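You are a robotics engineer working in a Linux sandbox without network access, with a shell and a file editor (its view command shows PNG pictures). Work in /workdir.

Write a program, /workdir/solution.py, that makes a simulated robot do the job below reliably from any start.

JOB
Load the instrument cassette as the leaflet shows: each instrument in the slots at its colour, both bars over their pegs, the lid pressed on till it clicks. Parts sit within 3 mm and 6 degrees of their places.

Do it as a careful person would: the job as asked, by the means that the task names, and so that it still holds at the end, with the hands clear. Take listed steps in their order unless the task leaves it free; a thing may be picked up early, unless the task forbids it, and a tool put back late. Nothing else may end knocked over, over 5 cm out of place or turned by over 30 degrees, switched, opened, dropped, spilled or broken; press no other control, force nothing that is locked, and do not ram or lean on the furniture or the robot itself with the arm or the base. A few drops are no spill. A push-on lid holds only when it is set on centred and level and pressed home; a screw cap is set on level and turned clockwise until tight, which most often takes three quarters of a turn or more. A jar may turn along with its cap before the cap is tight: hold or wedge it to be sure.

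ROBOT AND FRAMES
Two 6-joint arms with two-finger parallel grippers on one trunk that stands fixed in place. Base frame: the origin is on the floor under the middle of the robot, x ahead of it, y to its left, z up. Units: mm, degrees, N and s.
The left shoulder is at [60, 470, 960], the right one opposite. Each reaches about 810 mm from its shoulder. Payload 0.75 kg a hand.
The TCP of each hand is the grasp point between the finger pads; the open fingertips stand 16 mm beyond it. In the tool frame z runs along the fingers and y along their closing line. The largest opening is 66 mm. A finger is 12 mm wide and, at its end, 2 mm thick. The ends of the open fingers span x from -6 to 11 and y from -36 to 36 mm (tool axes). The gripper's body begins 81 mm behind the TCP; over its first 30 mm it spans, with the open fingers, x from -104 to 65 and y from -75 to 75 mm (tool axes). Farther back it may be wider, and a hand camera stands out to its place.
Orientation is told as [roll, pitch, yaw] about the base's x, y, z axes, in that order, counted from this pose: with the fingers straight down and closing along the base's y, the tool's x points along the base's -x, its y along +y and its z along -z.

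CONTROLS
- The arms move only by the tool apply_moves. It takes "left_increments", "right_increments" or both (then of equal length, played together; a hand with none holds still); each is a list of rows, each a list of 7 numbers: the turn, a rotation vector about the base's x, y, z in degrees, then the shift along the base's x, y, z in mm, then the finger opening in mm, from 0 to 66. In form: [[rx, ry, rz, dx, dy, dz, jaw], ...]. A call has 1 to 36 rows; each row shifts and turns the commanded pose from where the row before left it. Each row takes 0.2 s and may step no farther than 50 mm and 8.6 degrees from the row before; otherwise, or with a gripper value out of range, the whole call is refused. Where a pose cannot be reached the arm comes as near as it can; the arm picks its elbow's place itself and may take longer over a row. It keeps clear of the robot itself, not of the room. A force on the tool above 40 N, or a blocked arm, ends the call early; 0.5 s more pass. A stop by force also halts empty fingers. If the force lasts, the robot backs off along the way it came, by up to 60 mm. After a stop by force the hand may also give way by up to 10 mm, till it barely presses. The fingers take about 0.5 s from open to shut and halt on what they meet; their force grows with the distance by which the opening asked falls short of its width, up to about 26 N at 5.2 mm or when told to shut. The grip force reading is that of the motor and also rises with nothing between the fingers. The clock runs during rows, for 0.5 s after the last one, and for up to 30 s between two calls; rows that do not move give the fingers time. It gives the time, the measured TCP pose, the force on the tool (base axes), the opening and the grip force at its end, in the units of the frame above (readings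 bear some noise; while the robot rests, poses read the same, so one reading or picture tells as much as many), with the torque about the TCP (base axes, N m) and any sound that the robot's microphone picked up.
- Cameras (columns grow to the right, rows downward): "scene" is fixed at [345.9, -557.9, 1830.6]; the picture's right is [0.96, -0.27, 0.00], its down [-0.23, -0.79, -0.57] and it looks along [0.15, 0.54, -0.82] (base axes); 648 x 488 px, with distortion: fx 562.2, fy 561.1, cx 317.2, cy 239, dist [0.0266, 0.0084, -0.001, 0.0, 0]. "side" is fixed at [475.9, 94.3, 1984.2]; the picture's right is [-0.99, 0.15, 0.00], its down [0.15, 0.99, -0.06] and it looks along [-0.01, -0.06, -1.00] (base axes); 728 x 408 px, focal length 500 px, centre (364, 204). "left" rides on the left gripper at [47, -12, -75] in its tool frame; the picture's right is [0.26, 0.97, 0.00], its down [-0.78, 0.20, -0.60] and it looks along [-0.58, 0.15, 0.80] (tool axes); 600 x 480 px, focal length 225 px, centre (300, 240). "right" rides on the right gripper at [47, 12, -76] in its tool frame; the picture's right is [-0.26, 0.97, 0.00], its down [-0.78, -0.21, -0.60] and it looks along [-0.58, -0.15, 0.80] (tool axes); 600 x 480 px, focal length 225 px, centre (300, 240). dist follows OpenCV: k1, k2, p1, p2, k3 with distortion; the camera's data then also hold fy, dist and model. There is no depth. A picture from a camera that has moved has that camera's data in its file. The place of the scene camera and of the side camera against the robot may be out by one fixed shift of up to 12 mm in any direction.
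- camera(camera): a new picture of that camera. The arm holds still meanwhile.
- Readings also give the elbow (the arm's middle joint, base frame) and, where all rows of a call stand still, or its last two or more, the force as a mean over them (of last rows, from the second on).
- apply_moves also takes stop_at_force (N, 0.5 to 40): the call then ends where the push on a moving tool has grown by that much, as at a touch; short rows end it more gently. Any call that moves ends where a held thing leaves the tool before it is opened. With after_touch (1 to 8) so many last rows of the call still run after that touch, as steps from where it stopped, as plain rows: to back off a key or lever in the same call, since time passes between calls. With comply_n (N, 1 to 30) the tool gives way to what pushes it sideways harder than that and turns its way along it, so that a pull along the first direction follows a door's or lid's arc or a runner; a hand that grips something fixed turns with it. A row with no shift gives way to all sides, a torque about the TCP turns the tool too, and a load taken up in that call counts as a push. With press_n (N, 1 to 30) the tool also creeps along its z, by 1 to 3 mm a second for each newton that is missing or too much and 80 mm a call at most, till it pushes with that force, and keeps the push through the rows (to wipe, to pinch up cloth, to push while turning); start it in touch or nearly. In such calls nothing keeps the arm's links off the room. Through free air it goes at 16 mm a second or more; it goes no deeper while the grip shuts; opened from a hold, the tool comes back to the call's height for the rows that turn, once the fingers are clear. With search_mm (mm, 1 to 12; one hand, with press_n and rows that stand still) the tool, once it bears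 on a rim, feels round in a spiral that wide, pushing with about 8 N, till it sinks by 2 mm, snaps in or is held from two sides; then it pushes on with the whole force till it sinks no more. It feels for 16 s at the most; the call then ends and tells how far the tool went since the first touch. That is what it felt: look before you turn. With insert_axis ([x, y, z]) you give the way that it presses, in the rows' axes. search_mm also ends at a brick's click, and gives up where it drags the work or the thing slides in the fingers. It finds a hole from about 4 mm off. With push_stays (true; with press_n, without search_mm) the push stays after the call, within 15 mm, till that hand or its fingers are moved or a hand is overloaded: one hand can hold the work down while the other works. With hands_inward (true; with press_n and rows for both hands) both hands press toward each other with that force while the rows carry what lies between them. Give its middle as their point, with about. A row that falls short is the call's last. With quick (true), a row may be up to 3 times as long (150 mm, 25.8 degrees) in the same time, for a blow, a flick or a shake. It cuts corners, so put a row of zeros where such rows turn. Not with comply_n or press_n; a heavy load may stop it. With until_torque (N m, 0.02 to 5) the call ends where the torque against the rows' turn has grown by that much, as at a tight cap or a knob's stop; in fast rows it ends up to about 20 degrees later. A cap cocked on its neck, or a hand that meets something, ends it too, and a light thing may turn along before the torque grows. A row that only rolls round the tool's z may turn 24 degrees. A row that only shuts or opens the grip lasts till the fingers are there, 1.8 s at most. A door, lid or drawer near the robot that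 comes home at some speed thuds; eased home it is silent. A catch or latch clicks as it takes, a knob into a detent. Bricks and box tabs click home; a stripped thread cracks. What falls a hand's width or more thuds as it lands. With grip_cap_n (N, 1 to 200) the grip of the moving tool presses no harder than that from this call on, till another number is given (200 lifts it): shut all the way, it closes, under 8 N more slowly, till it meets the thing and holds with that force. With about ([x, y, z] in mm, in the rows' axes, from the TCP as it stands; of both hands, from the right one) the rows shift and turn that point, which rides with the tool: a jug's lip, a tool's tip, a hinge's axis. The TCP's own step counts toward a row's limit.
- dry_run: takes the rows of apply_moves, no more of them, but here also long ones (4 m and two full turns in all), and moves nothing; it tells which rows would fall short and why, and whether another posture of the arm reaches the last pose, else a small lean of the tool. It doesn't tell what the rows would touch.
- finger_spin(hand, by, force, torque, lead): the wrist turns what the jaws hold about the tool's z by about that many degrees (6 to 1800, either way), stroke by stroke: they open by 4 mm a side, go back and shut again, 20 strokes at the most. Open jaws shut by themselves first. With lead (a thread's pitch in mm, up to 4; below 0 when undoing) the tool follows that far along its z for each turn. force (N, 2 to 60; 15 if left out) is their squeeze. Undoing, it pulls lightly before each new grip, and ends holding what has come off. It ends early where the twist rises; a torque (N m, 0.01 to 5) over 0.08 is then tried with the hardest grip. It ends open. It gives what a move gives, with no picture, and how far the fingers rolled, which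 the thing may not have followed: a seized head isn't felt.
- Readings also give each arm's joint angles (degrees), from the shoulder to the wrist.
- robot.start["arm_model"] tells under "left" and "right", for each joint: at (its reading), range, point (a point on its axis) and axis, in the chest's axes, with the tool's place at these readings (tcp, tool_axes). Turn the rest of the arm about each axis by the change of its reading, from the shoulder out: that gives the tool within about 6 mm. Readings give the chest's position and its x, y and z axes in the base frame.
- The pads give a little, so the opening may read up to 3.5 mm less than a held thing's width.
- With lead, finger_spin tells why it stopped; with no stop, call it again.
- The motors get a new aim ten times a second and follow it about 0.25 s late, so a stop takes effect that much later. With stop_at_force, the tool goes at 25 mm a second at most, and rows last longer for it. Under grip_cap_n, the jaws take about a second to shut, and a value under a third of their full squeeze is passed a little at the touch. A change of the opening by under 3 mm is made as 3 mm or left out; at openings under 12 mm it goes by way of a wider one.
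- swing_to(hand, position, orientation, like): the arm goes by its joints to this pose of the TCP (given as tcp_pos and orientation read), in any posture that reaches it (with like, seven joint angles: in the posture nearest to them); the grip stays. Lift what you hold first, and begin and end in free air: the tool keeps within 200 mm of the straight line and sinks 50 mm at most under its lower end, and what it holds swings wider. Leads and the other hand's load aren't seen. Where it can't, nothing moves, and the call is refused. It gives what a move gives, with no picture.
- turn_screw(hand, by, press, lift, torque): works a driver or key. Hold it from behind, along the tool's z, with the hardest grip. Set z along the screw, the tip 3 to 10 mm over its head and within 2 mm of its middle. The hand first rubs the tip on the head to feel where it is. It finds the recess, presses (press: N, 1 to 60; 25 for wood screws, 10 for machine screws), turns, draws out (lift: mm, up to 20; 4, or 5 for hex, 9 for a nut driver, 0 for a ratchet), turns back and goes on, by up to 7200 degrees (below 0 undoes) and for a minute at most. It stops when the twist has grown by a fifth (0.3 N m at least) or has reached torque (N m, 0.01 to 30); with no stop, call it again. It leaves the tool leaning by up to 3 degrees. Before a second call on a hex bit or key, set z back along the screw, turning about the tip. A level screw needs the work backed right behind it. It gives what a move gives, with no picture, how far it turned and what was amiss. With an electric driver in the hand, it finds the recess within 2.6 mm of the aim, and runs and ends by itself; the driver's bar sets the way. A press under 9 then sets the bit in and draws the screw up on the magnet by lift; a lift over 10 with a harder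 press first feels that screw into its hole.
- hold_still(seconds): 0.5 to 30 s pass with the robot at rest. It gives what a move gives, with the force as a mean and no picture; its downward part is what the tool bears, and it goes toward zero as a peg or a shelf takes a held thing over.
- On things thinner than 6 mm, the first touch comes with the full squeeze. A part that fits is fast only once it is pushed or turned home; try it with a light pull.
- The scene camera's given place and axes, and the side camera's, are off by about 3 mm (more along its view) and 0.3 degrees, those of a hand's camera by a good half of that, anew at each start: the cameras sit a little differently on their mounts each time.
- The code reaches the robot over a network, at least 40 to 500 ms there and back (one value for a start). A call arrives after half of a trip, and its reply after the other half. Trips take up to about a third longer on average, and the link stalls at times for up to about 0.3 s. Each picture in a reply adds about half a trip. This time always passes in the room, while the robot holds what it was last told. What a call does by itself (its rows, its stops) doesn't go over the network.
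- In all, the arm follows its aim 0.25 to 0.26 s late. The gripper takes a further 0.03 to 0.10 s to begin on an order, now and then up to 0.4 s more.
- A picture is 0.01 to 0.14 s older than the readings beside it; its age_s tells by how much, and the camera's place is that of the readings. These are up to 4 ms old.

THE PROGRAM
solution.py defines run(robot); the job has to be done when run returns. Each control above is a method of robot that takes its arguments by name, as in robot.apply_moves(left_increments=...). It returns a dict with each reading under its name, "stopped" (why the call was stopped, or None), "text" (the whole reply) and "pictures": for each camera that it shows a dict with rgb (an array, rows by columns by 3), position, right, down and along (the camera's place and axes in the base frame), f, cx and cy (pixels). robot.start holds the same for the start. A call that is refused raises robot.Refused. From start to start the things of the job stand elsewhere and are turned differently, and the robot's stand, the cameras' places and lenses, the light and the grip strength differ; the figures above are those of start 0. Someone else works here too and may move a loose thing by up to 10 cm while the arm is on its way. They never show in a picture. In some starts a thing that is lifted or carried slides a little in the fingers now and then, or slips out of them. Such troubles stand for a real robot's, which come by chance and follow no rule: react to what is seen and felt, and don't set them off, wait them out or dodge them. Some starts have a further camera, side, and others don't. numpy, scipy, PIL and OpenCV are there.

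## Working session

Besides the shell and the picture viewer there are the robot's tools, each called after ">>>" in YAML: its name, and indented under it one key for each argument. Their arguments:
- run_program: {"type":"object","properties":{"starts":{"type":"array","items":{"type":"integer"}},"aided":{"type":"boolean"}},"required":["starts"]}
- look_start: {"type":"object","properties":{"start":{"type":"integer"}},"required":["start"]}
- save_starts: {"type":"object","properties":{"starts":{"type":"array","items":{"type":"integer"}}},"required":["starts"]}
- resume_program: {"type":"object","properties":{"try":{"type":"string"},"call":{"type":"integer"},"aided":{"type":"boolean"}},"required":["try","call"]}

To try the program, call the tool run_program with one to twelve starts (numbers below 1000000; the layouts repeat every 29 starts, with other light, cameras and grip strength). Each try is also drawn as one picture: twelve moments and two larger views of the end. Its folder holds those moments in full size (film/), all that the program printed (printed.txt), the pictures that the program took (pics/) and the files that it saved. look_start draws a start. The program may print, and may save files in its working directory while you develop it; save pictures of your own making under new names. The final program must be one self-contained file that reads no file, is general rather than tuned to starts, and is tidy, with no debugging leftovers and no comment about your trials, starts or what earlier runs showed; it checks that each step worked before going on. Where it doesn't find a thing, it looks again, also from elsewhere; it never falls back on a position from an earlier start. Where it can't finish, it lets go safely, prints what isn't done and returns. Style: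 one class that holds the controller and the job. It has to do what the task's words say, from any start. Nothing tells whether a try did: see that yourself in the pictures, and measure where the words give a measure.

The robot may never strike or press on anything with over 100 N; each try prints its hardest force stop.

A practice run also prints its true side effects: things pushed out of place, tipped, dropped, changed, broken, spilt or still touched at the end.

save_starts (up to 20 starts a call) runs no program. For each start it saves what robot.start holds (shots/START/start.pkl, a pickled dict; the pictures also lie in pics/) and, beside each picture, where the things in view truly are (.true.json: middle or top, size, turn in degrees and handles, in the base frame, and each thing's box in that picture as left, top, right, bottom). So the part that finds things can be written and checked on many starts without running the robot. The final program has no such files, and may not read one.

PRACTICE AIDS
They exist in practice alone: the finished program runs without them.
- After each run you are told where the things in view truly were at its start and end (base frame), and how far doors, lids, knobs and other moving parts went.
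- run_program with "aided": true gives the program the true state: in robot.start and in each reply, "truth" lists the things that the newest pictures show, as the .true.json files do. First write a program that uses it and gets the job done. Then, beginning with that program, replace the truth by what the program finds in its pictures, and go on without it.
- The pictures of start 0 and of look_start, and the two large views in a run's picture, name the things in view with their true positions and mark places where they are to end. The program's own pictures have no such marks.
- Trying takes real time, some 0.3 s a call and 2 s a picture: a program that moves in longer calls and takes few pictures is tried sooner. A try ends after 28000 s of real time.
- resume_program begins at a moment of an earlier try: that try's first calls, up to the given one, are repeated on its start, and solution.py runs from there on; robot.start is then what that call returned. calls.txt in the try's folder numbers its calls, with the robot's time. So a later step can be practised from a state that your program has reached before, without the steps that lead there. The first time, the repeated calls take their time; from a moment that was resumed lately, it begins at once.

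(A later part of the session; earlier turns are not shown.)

```bash
cd /workdir && cat src/e_plan.py src/f_job.py
```

```text
    # ---------------------------------------------------------------- looking around

    @staticmethod
    def posture(head, lean, roll=0.0):
        """Fingers leaning toward the heading with the camera on top, rolled about that heading."""
        return turn(z=head) @ turn(x=roll) @ turn(y=-lean) @ turn(z=180) @ FINGERS_DOWN

    def vantage(self, arm, point, distance, head, lean=28.0, row=215.0):
        """A reachable pose that shows the point in that row of the picture, as steeply as may be."""
        picture = self.robot.start["pictures"][arm.name]
        sight = unit([0.0, (row - picture["cy"]) / picture["f"], 1.0]) * distance
        outward = unit((point - carry(arm.base, arm.points[1]))[:2])
        for extra in range(0, 60, 4):
            goal = turn(outward[1] * extra, -outward[0] * extra) @ self.posture(head, lean)
            goal[:3, 3] = point - carry(goal @ arm.mount, sight)
            if self.solve(arm, goal, spare=8) is not None:
                return goal
        return None

    def look(self, arm):
        """A picture from the hand, used first to keep the calibration and the cassette's pose up to date."""
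        view = self.snap(arm.name)
        view.floor = not self.lid_in_the_way(arm) and self.sight_floor(arm, view)
        return view

    def lid_in_the_way(self, arm):
        lid = self.parts[-1]
        return arm.load is lid or (lid.pose is not None and length((lid.pose - self.cassette)[:2, 3]) < 150)

    def park(self, arm):
        """Take the arm out of the way, ahead of its shoulder."""
        shoulder = arm.points[1]
        goal = arm.base @ shift(shoulder[0] + 290, 0.9 * shoulder[1], shoulder[2] + 170)
        self.travel(arm, goal @ self.posture(-np.sign(shoulder[1]) * 90, 15))
        arm.parked = True

    def find_cassette(self):
        """Scan the table for the row of tags and make the cassette's frame the common one."""
        arm = self.left
        for x, y in [(470, 70), (400, 70), (560, 70), (470, 250), (470, -110)]:
            goal = self.vantage(arm, carry(arm.base, (x, y, arm.points[1][2] - 50)), 330, arm.head, row=130)
            if goal is None:
                continue
            self.travel(arm, goal)
            found = self.find_tags(self.snap(arm.name))
            if found is not None:
                for each in self.arms.values():
                    each.base = inverse(found[0]) @ each.base
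                self.slots = {colour: (k - 2.5) * SLOT_PITCH for k, colour in enumerate(found[1])}
                return
        raise RuntimeError("the cassette wasn't found")

    def study_floor(self, arm):
        """Look at the cassette's floor from several sides to calibrate the arm."""
        for turned, lean, distance in [(0, 28, 270), (45, 28, 200), (20, 45, 170), (-20, 20, 170), (0, 25, 140)]:
            goal = self.vantage(arm, np.zeros(3), distance, arm.head + turned, lean)
            if goal is not None:
                self.travel(arm, goal)
                self.look(arm)
        if len(arm.sightings) < 2:
            raise RuntimeError("the %s hand couldn't see the cassette's floor" % arm.name)

    def survey(self, wanted):
        """Look round the board, nearest places first, until each of the wanted parts has been seen."""
        places = [carry(self.cassette, (x, y, 10)) for x, y in
                  [(50, 200), (70, 0), (20, -200), (50, 340), (-90, 100), (200, 200), (200, -100), (20, -340)]]
        if wanted[0].pose is not None:
            last = wanted[0].pose[:3, 3]
            places = [last] + sorted(places, key=lambda place: length(place - last))
        for place in places:
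            arm = self.left if carry(inverse(self.cassette), place)[1] > -140 else self.right
            goal = self.vantage(arm, place, 270, arm.head)
            if goal is not None:
                self.take_over(arm)
                self.set_jaw(arm, 66, rest=1)
                self.travel(arm, goal)
                view = self.look(arm)
                wanted = [part for part in wanted
                          if not self.spot(view, part, shift(*place) @ self.bearing(part), 200)]
            if not wanted:
                return
        raise RuntimeError("not found: " + ", ".join(part.name for part in wanted))

    def bearing(self, part):
        """The way that the part pointed when last seen, or else the way that it is to point."""
        return turn(z=heading((self.cassette @ part.home if part.pose is None else part.pose)[:, 0]))

    def take_over(self, arm):
        """Leave the board to this arm."""
        other = self.right if arm is self.left else self.left
        if not other.parked:
            self.park(other)

    # ---------------------------------------------------------------- keeping clear

    @staticmethod
    def finger_points(jaw):
        finger = filled(BLADE, (3, 4, 24)) + (0, jaw / 2, 0)
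        return np.vstack([finger, finger * (1, -1, 1)])

    def obstacles(self, skipped):
        """Boxes (pose, half sizes) that stand on the board, but for what is gripped of the skipped part."""
        boxes = [(shift(), RIM * (1, 1, 0))]
        for side in (1, -1):
            boxes += [(shift(x=side * (RIM[0] - 1.5)), (1.5, RIM[1], RIM[2])),
                      (shift(y=side * (RIM[1] - 1.5)), (RIM[0], 1.5, RIM[2])),
                      (shift(x=side * COMB_X), (4, PEG_Y + 4, COMB_TOP)),
                      (shift(side * COMB_X, PEG_Y), (2.5, 2.5, PEG_TOP + 2)),
                      (shift(side * COMB_X, -PEG_Y), (2.5, 2.5, PEG_TOP + 2))]
        boxes = [(self.cassette @ pose, half) for pose, half in boxes]
        for part in self.parts:
            if part.pose is not None and part is not skipped:
                boxes.append((part.pose, part.half))
                if part.kind == "lid":
                    boxes.append((part.pose @ PLATE, RIM * (1, 1, 0)))
        return boxes

    def clearance(self, tool, jaw, part, pose):
        """How far the hand is above everything, when at the part that lies at this pose."""
        fingers, body = carry(tool, self.finger_points(jaw)), carry(tool, self.body)
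        ground = min(BOARD, carry(pose, part.hull)[:, 2].min())
        points = np.vstack([fingers, body - (0, 0, 5)])
        margins = np.repeat([1.5, 7.0], [len(fingers), len(body)])[:, None]
        least = points[:, 2].min() - ground
        boxes = self.obstacles(part) + [(pose @ PLATE, RIM * (1, 1, 0))] * (part.kind == "lid")
        for i, (box, half) in enumerate(boxes + self.stands):
            local = carry(inverse(box), points)
            over = np.all(np.abs(local[:, :2]) < margins + half[:2], 1)
            over[:len(fingers)] &= i < len(boxes)
            if over.any():
                least = min(least, local[over, 2].min() - half[2])
        return least

    def raised(self, arm, tool, margin=14.0):
        """The pose lifted until hand and load are above everything."""
        points = [self.finger_points(arm.jaw), self.body]
        if arm.load is not None:
            points.append(carry(arm.held, arm.load.hull))
            if arm.load.kind == "lid":
                points.append(carry(arm.held @ PLATE, block(-RIM * (1, 1, 0) - (0, 0, TAB_DEPTH), RIM * (1, 1, 0))))
        top = max(box[2, 3] + half[2] for box, half in self.obstacles(arm.load))
        return self.lifted(arm, tool, max(0.0, top + margin - carry(tool, np.vstack(points))[:, 2].min()))

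    def lifted(self, arm, tool, rise):
        """The pose so much higher, and drawn in toward the shoulder if the arm's reach needs it."""
        tool = shift(z=rise) @ tool
        inward = unit(carry(arm.base, arm.points[1])[:2] - tool[:2, 3])
        for step in range(0, 150, 2):
            if self.solve(arm, shift(*inward * step) @ tool, spare=1) is not None:
                return shift(*inward * step) @ tool
        return tool

    def travel(self, arm, goal):
        """Rise clear of everything and go to the goal; by the joints if the way is long."""
        arm.parked = False
        goal = self.raised(arm, goal)
        q = self.solve(arm, goal)
        if q is None:
            raise RuntimeError("a pose is out of the %s arm's reach" % arm.name)
        if arm.aim is None:
            self.swing(arm, q)
        elif np.abs(q - arm.q).max() > (150 if arm.load else 70):
            self.move(arm, self.raised(arm, self.tool(arm)), self.raised(arm, self.tool(arm), 70), stride=36)
            high = self.solve(arm, self.raised(arm, goal, 70), q)
            self.swing(arm, q if high is None else high)
            self.move(arm, goal, stride=36)
        else:
            self.move(arm, self.raised(arm, self.tool(arm)), goal, stride=36)

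    # ---------------------------------------------------------------- choosing a grip

    @staticmethod
    def squared(part, held, across):
        """The part's pose in the hand once the fingers have closed on it along its axis across."""
        if part.kind == "instrument":
            square = np.cross(held[:3, 0], unit(held[:3, 0] * (1, 0, 1)))
        else:
            square = np.cross(held[:3, across], (0, np.sign(held[1, across]), 0))
        square *= np.degrees(np.arcsin(length(square))) / max(length(square), 1e-9)
        held = shift(*PAD) @ turn(*square) @ shift(*-PAD) @ held
        held[1, 3] = 0.0
        return held

    def new_grip(self, part, side, offset, lean, roll, skew, depth):
        """The tool in the part's frame, and the part in the hand."""
        tool = turn(z=side) @ shift(offset) @ self.posture(skew, lean, roll) @ shift(*-PAD)
        tool = shift(z=-depth - carry(tool, BLADE[:2])[:, 2].min()) @ tool
        across = 0 if side % 180 else 1
        return SimpleNamespace(tool=tool, held=self.squared(part, inverse(tool), across), across=across,
                               width=2 * part.half[across], jaw=None, extra=0.15 * (abs(roll) + abs(skew)))

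    def reaches(self, arm, tool):
        """Joint readings for the pose if the arm can come down to it from above, or None."""
        q = self.solve(arm, shift(z=20) @ tool, spare=3)
        return None if q is None else self.solve(arm, tool, q, spare=3)

    def goals(self, arm, part):
        """Where to put the part, each with a cost: its place, or else a stop from which to take it anew."""
        home = self.cassette @ part.home
        if part.kind == "instrument":
            return [(abs(roll), home @ turn(x=roll)) for roll in (0, 10, -10, 20, -20)]
        goals = [(0, home), (0, home @ turn(z=180))]
        if part.kind == "bar":
            goals += [(25, self.cassette @ turn(z=corner) @ shift(60, 0, RIM[2] + part.half[2]) @ turn(z=angle))
                      for corner in (45, 135, 225, 315) for angle in (90, -90)]
        elif arm is self.right:
            outward = heading(home[:3, 3] - carry(arm.base, arm.points[1]))
            for short, angle in product((15, 35, 55, 70), outward + np.add.outer((0, 90, 180, 270), (15, -15)).ravel()):
                goals.append((10 + short / 8 + abs(wrapped(angle - heading(part.pose[:, 0]))) / 15,
                              shift(*home[:3, 3] + carry(turn(z=outward), (-short, 0, 5))) @ turn(z=angle)))
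        return [(cost, goal) for cost, goal in goals if cost == 0 or length((goal - part.pose)[:3, 3]) > 40]

    def plan(self, part):
        """The arm, grip and goal that cost least of those within reach and clear of everything."""
        options = []
        for arm in self.arms.values():
            outward = part.pose[:3, 3] - carry(arm.base, arm.points[1])
            if length(outward) > 850:
                continue
            for side, offset, lean, roll, skew, depth in product(
                    (0, 180, 90, 270) if part.kind == "lid" else (0, 180), GRIP_OFFSETS[part.kind],
                    (30, 22, 36, 41, 45, 12), (0, -6, 6, -13, 13, -20, 20), (0, -8, 8, -16, 16, -24, 24),
                    TIP_DEPTHS[part.kind]):
                facing = np.cos(np.radians(side + heading(part.pose[:, 0]) - heading(outward)))
                cost = (6 * (arm is self.right) + 6 * (side % 180 != 0) + 40 * (facing < -0.2)
                        + 0.25 * abs(offset - GRIP_OFFSETS[part.kind][0]) + 0.3 * abs(lean - 30)
                        + (roll ** 2 + skew ** 2) / 25 + 0.2 * abs(roll) + 0.4 * abs(skew) - 4 * depth)
                options.append((cost, arm, (side, offset, lean, roll, skew, depth)))
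        best = np.inf, None
        for cost, arm, option in sorted(options, key=lambda option: option[0]):
            if cost >= best[0]:
                break
            grip = self.new_grip(part, *option)
            tool = part.pose @ grip.tool
            first = self.reaches(arm, tool)
            if first is None:
                continue
            jaws = (min(grip.width + grip.extra + slack, 66.0) for slack in (12, 8, 5))
            grip.jaw = next((jaw for jaw in jaws if self.clearance(tool, jaw, part, part.pose) > 0.5), None)
            for more, goal in self.goals(arm, part) if grip.jaw else ():
                tool = shift(z=DROP[part.kind]) @ goal @ inverse(grip.held)
                last = self.reaches(arm, tool) if cost + more < best[0] else None
                if (last is not None and abs(last[5] - first[5]) < 150
                        and self.clearance(tool, grip.width + 4, part, goal) > 0.5):
                    best = cost + more, (arm, grip, inverse(self.cassette) @ goal)
        if best[1] is None:
            raise RuntimeError("no way to reach the " + part.name)
        return best[1]

    # ---------------------------------------------------------------- handling

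    def still_there(self, arm, part, within):
        """Look at the part again. False if it isn't where the grip was planned."""
        before = part.pose
        if not self.spot(self.look(arm), part, before, 30):
            self.survey([part])
            return False
        step = gap(part.pose, before)
        return length(step[:2]) < within and abs(step[5]) < 6

    def pick(self, arm, part, grip):
        """Take the part and lift it. False if it turned out to lie elsewhere."""
        self.take_over(arm)
        self.set_jaw(arm, min(grip.jaw + 8, 66), rest=1)
        self.travel(arm, part.pose @ grip.tool)
        if not self.still_there(arm, part, 6):
            return False
        rise = part.half[2] + TIP_DEPTHS[part.kind][0] + 4
        self.move(arm, self.above(arm, part.pose @ grip.tool, rise))
        if not self.still_there(arm, part, 3):
            return False
        self.set_jaw(arm, grip.jaw, rest=1)
        points = PAD + np.outer((20, -20), inverse(grip.tool)[:3, 0])
        self.settle(arm, self.above(arm, part.pose @ grip.tool, rise), points, 1.0, 3.0)
        if self.lower(arm, part.pose @ grip.tool, points) > 4:
            raise RuntimeError("the fingers didn't get down beside the " + part.name)
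        self.set_jaw(arm, 0)
        if not -4.5 < arm.width - grip.width < 3 + grip.extra:
            raise RuntimeError("the fingers didn't close on the " + part.name)
        arm.load, arm.held = part, self.squared(part, inverse(self.tool(arm)) @ part.pose, grip.across)
        self.move(arm, self.lifted(arm, self.tool(arm), 14), stride=8)
        return True

    def check_load(self, arm):
        view = self.look(arm)
        if arm.width < 5 or not self.spot_in_hand(arm, view):
            raise RuntimeError("the %s isn't in the hand" % arm.load.name)

    def insert(self, arm, goal):
        """Lower the load to the goal (in the cassette's frame); where it lands on something, try again."""
        kind = arm.load.kind

        def target(rise=0.0, along=0.0):
            return self.cassette @ shift(z=rise) @ goal @ shift(along) @ inverse(arm.held)

        self.travel(arm, target())
        self.check_load(arm)
        self.move(arm, self.raised(arm, target(), 8))
        for along in (0, 0, 1.7, -1.7, 3, -3, 0.8, -0.8) if kind == "bar" else (0, 0):
            self.move(arm, self.above(arm, target(0, along), HOVER[kind] + 2))
            self.check_load(arm)
            ends = carry(arm.held, [(SPAN[kind], 0, 0), (-SPAN[kind], 0, 0)])
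            self.settle(arm, self.above(arm, target(0, along), HOVER[kind]), ends, AIM[kind], 2.5, tries=10)
            if self.lower(arm, target(DROP[kind], along), ends) < 3.5:
                if kind == "instrument":
                    self.settle(arm, target(DROP[kind]), ends, 1.1, 5.0, tries=3)
                return
        raise RuntimeError("the %s didn't go down into its place" % arm.load.name)

    def let_go(self, arm):
        """Open the fingers just enough, and rise."""
        if arm.load is not None:
            arm.load.pose, arm.load = self.tool(arm) @ arm.held, None
        self.set_jaw(arm, min(max(arm.width + 7, arm.jaw), 66))
        clear = self.above(arm, self.tool(arm), 15)
        self.move(arm, clear, self.raised(arm, clear), stride=14)

    def recover(self, arm):
        """Free the hand after a mishap; what it still holds is first set back where it lay."""
        if arm.load is not None and arm.width > 5:
            goal = shift(z=1) @ arm.load.pose @ inverse(arm.held)
            self.travel(arm, goal)
            self.move(arm, self.above(arm, goal, 15))
            self.lower(arm, goal, [PAD])
        self.let_go(arm)

    def close_lid(self, arm):
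        self.clicked = False
        self.press(arm)
        if not self.clicked:
            raise RuntimeError("no click was heard")

    # ---------------------------------------------------------------- the job

    def misplacement(self, part):
        """Sideways distance, height and turn of the part from its place."""
        pose = inverse(self.cassette) @ part.pose
        step = pose[:3, 3] - part.home[:3, 3]
        return length(step[:2]), step[2], abs(wrapped(heading(pose[:, 0]) - heading(part.home[:, 0]), 180))

    def inspect(self, arm, parts):
        """Look at the parts from above and note which of them are in their places."""
        goal = self.vantage(arm, np.mean([part.pose[:3, 3] for part in parts], 0), 170, arm.head)
        if goal is not None:
            self.set_jaw(arm, 66, rest=1)
            self.travel(arm, goal)
        view = self.look(arm)
        for part in parts:
            if not self.spot(view, part, part.pose, 30):
                part.done = False
                self.survey([part])
            aside, height, turned = self.misplacement(part)
            part.done = aside < 2.2 and -4 < height < 2.5 and turned < 3 and (part.kind != "lid" or self.clicked)

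    def load(self, part):
        """Bring the part to its place, and again if a look shows that it didn't get there."""
        for _ in range(8):
            arm = None
            try:
                arm, grip, goal = self.plan(part)
                if not self.pick(arm, part, grip):
                    continue
                self.insert(arm, goal)
                if part.kind == "lid" and length((goal - part.home)[:3, 3]) < 1:
                    self.close_lid(arm)
                self.let_go(arm)
                self.inspect(arm, [part])
                if part.done:
                    return
            except RuntimeError as trouble:
                print("%s: %s" % (part.name, trouble))
                if arm is not None:
                    self.recover(arm)
                self.survey([part])
        raise RuntimeError("the %s couldn't be put in its place" % part.name)

    def prepare(self):
        """Find the cassette, calibrate both arms on it and find all parts."""
        self.park(self.right)
        self.find_cassette()
        for part in self.parts[:6]:
            part.home = shift(0, self.slots[part.colour], SLOT_Z)
        for part, side in zip(self.parts[6:8], (1, -1)):
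            part.home = shift(side * COMB_X, 0, BAR_Z) @ turn(z=-90)
        self.parts[-1].home = shift(z=LID_Z) @ inverse(PLATE)
        for arm in (self.right, self.left):
            self.take_over(arm)
            self.study_floor(arm)
        self.survey(self.parts)
        for part in self.parts[:-1]:
            self.stands.append((part.pose, (part.half[0] - 12, 16, 3 if part.kind == "instrument" else -2)))

    def load_layer(self, parts):
        """Load the parts, and see that they all lie right before anything goes on top of them."""
        for _ in range(3):
            for part in parts:
                if not part.done:
                    self.load(part)
            self.take_over(self.left)
            self.inspect(self.left, parts)
            if all(part.done for part in parts):
                return
        raise RuntimeError("some parts don't stay in their places")
```

```bash
cd /workdir && cat src/debug.py src/x_job.py mk.sh ed.py e1.py off.py u6.py
```

```text
import pickle, traceback, time
np.set_printoptions(linewidth=200, precision=2, suppress=True)
def p6(T): return np.round(np.append(T[:3,3], [np.degrees(np.arcsin(T[2,1])), np.degrees(np.arcsin(T[2,0])), heading(T[:,0])]), 1)
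class Dbg(CassetteLoader):
    def __init__(s, robot):
        s.V = []; s.calls = 0; s.tag = ''; s.truth = None; s.f = open('log.txt', 'w'); s.last_holes = s.last_floor = s.last_fit = None
        super().__init__(robot)
    def log(s, *a): print('%3d' % s.calls, *a, file=s.f, flush=True)
    def say(s, *a): s.log(*a); print(*a)
    def accept(s, reply):
        super().accept(reply); s.calls += 1
        extra = [l for l in reply.get('text', '').split('\n') if l and not l.startswith(('left', 'right', 'chest', 'time'))]
        if reply['stopped'] or any(w in l for l in extra for w in ('heard',)): s.say('   !!', s.calls, reply['stopped'], '|', extra)
        elif extra: s.log('   text', extra)
    def snap(s, name):
        r = s.robot.camera(camera=name); s.calls += 1; v = s.new_view(name, r['pictures'][name]); s.truth = r.get('truth')
        a = s.arms.get(name)
        s.V.append(dict(name=name, tag=s.tag, pic=r['pictures'][name], truth=s.truth, call=s.calls, pose=v.pose, q=a and a.q, width=a and a.width, mount=a and a.mount, tools={k: s.tool(b) for k, b in s.arms.items()},
                        cassette=s.cassette, held=a and a.held, load=a and a.load and a.load.name, parts={p.name: p.pose for p in s.parts}, fits=[]))
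        v.index = len(s.V) - 1
        return v
    def sight_floor(s, arm, view):
        s.last_holes = s.last_floor = None; c = s.cassette; e = super().sight_floor(arm, view)
        s.log('    floor v%d' % view.index, arm.name[0], s.last_holes, s.last_floor, 'mount', gap(arm.mount, arm.given_mount)[:3])
        s.V[view.index]['pose'] = view.pose; s.V[view.index]['cassette'] = s.cassette
        if c is not s.cassette: s.say('  CASSETTE MOVED', p6(s.cassette))
        return e
    def spot(s, view, part, near, radius):
        s.last_fit = s.last_holes = None; ok = super().spot(view, part, near, radius)
        s.log('   spot v%d' % view.index, part.name, ok and p6(inverse(s.cassette) @ part.pose), s.last_fit and (s.last_fit[0], s.free_fit[3:5]) or s.last_holes)
        s.V[view.index]['fits'].append((part.name, part.pose if ok else None))
        return ok
    def spot_in_hand(s, arm, view):
        s.last_fit = s.last_holes = None; h = arm.held; ok = super().spot_in_hand(arm, view)
        s.log('   hand v%d' % view.index, ok, 'change', gap(inverse(h) @ arm.held, np.eye(4)), 'at', p6(inverse(s.cassette) @ s.tool(arm) @ arm.held), 'w', arm.width, s.last_fit and (s.last_fit[0], s.free_fit[:5]) or s.last_holes)
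        s.V[view.index]['fits'].append((arm.load.name, s.tool(arm) @ arm.held if ok else None))
        return ok
    def plan(s, part):
        t = time.time(); arm, grip, goal = r = super().plan(part); z = grip.tool[:3, 2]
        s.log('PLAN', part.name, arm.name, 'z', z, 'y', grip.tool[:3, 1], 'off', round(carry(grip.tool, PAD)[0], 1), 'jaw', round(grip.jaw, 1), 'goal', p6(goal), round(time.time() - t, 1)); s.tag = part.name
        return r
    def settle(s, arm, goal, points, across, height, tries=6):
        e = lambda: (carry(s.tool(arm), points) - carry(goal, points)).ravel()
        e0 = e(); c = s.calls; ok = super().settle(arm, goal, points, across, height, tries)
        s.log('   settle', ok, s.calls - c, e0.round(1), '->', e().round(1), 'F', s.reply.get(arm.name + '_wrist_force'))
        return ok
    def lower(s, arm, goal, points):
        c = s.calls; r = super().lower(arm, goal, points)
        s.log('   lower', round(r, 1), s.calls - c, (carry(s.tool(arm), points) - carry(goal, points)).ravel().round(1), 'F', s.reply.get(arm.name + '_wrist_force'))
        return r
    def send(s, arm, aims, rest=2, **o):
        super().send(arm, aims, rest, **o)
        if s.pressing: s.log('    push', s.reply.get(arm.name + '_wrist_force'), s.reply.get(arm.name + '_moment'), p6(inverse(s.cassette) @ s.tool(arm) @ arm.held), s.reply.get('heard'))
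    pressing = False
    def press(s, arm):
        s.pressing = True
        try: super().press(arm)
        finally: s.pressing = False
    def checkpoint(s):
        pickle.dump({k: v for k, v in vars(s).items() if k not in ('robot', 'f', 'V', 'reply', 'truth', 'last_fit')}, open('ck_%d.pkl' % s.calls, 'wb'))
    def set_jaw(s, arm, opening, rest=4, **o):
        super().set_jaw(arm, opening, rest, **o)
        if rest > 2: s.log('   jaw', round(opening, 1), arm.width, s.reply.get(arm.name + '_grip_force'))
    def load(s, part):
        c = s.calls; n = len(s.V); s.checkpoint()
        try: super().load(part)
        finally: s.say(('ok' if part.done else 'FAILED'), part.name[:3], '%.1f %.1f' % s.misplacement(part)[:2], 'c%d' % c, 'p%d' % (len(s.V) - n))
    def dump(s):
        pickle.dump(dict(V=s.V, slots=s.slots, start={k: v for k, v in s.robot.start.items()}, arms={k: vars(a) for k, a in s.arms.items()}), open('log.pkl', 'wb'))
class Resumed:
    def __init__(s, robot, start): s._r = robot; s.start = start
    def __getattr__(s, n): return getattr(s._r, n)
RESUME = None
def run(robot):
    if RESUME:
        folder = '/workdir/runs/' + RESUME[0]
        k = Dbg(Resumed(robot, pickle.load(open(folder + '/log.pkl', 'rb'))['start']))
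        vars(k).update(pickle.load(open(folder + '/ck_%d.pkl' % RESUME[1], 'rb')))
    else: k = Dbg(robot)
    try: body(k)
    finally: k.dump()
def body(k):
    if not RESUME: k.prepare()
    try:
        k.load_layer(k.parts[:6]); k.load_layer(k.parts[6:8]); k.load(k.parts[8])
    except RuntimeError as e: k.say('GAVE UP', e)
    k.park(k.left); k.park(k.right)
#!/bin/bash
cd /workdir; cat src/[a-f]_*.py > core.py; cat core.py src/debug.py src/x_$1.py > solution.py; python3 -c "import solution"
A, B, C, D, E, F, G = ['/workdir/src/' + n for n in ('a_base.py', 'b_motion.py', 'c_vision.py', 'd_parts.py', 'e_plan.py', 'f_job.py', 'debug.py')]
def sub(path, old, new):
    s = open(path).read()
    assert s.count(old) == 1, (path, s.count(old), old)
    open(path, 'w').write(s.replace(old, new))
def between(path, start, end, new):
    s = open(path).read(); a = s.index(start); b = s.index(end, a + 1) if end else len(s)
    open(path, 'w').write(s[:a] + new + s[b:])
from off import *
import core
orig=CassetteLoader.trace
MODE=dict(w=None)
def trace(self,view,part,pose,reach):
    points,edges,normals,visible=orig(self,view,part,pose,reach)
    if MODE['w'] is None or reach>2 or not len(points): return points,edges,normals,visible
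    R=MODE['R']; off=np.arange(-R,R+.01,.25)
    M=np.eye(3)-(1-MODE['w'])/3
    for _ in range(2):
        P=sample(view.rgb,edges[:,None]+normals[:,None]*off[:,None])@M
        F,B=P[:,:3].mean(1),P[:,-3:].mean(1); d=F-B
        al=np.einsum('nkc,nc->nk',P-B[:,None],d)/(np.sum(d*d,1)[:,None]+1e-6)
        if MODE['k']=='int': e=(al.clip(0,1)-.5).sum(1)*.25
        else: e=(al.clip(.3,.7)-.5).sum(1)*.25/.4
        edges=edges+normals*e[:,None].clip(-1.5,1.5)
    res=np.linalg.norm(P-B[:,None]-al[...,None]*d[:,None],axis=2).max(1)/(np.linalg.norm(d,axis=1)+1e-6)
    ok=res<MODE['res']
    return points[ok],edges[ok],normals[ok],visible
CassetteLoader.trace=trace
data=[]
for run in ['018_start2','018_start5','018_start0','020_start8','020_start16','020_start17']:
    k=load(run); P={p.name:p for p in k.parts}
    for i,d in enumerate(k.L['V']):
        for n,T in d['fits']:
            if T is None or n=='lid' or i<13: continue
            v=view(k,i); pp=project(v,carry(T,[(P[n].half[0],0,0),(-P[n].half[0],0,0)]))
            if not np.all(sample(v.free,pp[None])>.99): continue
            loc=inverse(d['cassette'])@T
            st='hand' if d['load'] else 'in' if abs(loc[0,3])<40 and abs(loc[1,3])<70 else 'rest'
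            if P[n].kind=='instrument' and i%3: continue
            k.tint(v,P[n].colour)
            data.append((run,i,P[n],st,v,T,d['cassette']))
            if len(data)>170: break
print(len(data))
for mode in [dict(w=None),dict(w=1,R=3,k='int',res=9),dict(w=1,R=3,k='x',res=9),dict(w=.3,R=3,k='x',res=9),dict(w=.3,R=3,k='x',res=.3),dict(w=0,R=3,k='x',res=9),dict(w=0,R=3,k='int',res=9),dict(w=.3,R=2.25,k='x',res=9)]:
    MODE.clear(); MODE.update(mode); out={}
    for run,i,p,st,v,T,C in data:
        r=k.fit_outline(v,p,T,(8,8,8,2,3,8))
        if r is None: continue
        f=k.free_fit; z=(inverse(C)@T@nudged(np.eye(4),f[:6]))[2,3]
        out.setdefault((p.kind,st),[]).append((f[4],z,f[6],k.last_fit[0][1]/k.last_fit[0][2]))
    print(mode)
    for key,o in sorted(out.items()):
        o=np.array(o); m=np.median(o,0); print('   %-22s'%(key,),len(o),'med',m,'mad',1.48*np.median(np.abs(o-m),0))
from core import *
import pickle,glob,sys
np.set_printoptions(linewidth=200,precision=2,suppress=True)
def load(run):
    L=pickle.load(open(glob.glob(f'/workdir/runs/{run}')[0]+'/log.pkl','rb')); k=CassetteLoader(SimpleNamespace(start=L['start'])); k.L=L
    for n,a in L['arms'].items(): vars(k.arms[n]).update(a)
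    return k
def view(k,i,final=False):
    d=k.L['V'][i]; a=k.arms.get(d['name']); m=a and a.mount
    if a: a.q,a.width=d['q'],d['width']
    v=k.new_view(d['name'],d['pic']); v.index=i; v.tag=d['tag']; v.truth=d['truth']
    if not final: v.pose=d['pose']
    return v
def img(v,gain=True):
    im=v.rgb[:,:,::-1]; im=im*(235/np.percentile(im,99) if gain else 1); return np.ascontiguousarray(im.clip(0,255).astype(np.uint8))
def pts(im,uv,col=(0,0,255),r=1,k=1,o=(0,0)):
    for p in np.reshape(uv,(-1,2)):
        if np.abs(p).max()<5000: cv2.circle(im,tuple(np.round(((p-o+.5)*k-.5)*16).astype(int)),int(r*16),col,-1,cv2.LINE_AA,4)
def sheet(ims,n,name='a',labels=None):
    h=max(i.shape[0] for i in ims); w=max(i.shape[1] for i in ims); ims=[cv2.copyMakeBorder(i,0,h-i.shape[0],0,w-i.shape[1],0) for i in ims]
    for i,l in zip(ims,labels or []): cv2.putText(i,str(l),(3,14),0,.5,(0,255,255),1)
    while len(ims)%n: ims.append(ims[0]*0)
    cv2.imwrite(f'/workdir/v/{name}.png',np.vstack([np.hstack(ims[i:i+n]) for i in range(0,len(ims),n)]))
def show(k,i,crop=None,z=1):
    v=view(k,i); im=img(v); d=k.L['V'][i]; P={p.name:p for p in k.parts}
    o=np.array(crop[:2]) if crop else np.zeros(2)
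    if crop: im=im[crop[1]:crop[3],crop[0]:crop[2]]
    im=cv2.resize(im,None,fx=z,fy=z,interpolation=cv2.INTER_CUBIC)
    for n,T in d.get('fits',[]):
        if T is not None: cv2.polylines(im,[cv2.convexHull((((project(v,carry(T,P[n].hull))-o+.5)*z-.5)*16).astype(np.int32))],True,(0,0,255),1,cv2.LINE_AA,4)
    pts(im,project(v,carry(d['cassette'],[(x,y,27.5) for x in(34,-34) for y in(79,-79)])),(0,255,0),1.5,z,o)
    return im
from off import *
k=load(sys.argv[1]); I=list(map(int,sys.argv[2:]))
sheet([show(k,i) for i in I],3,labels=I)
```

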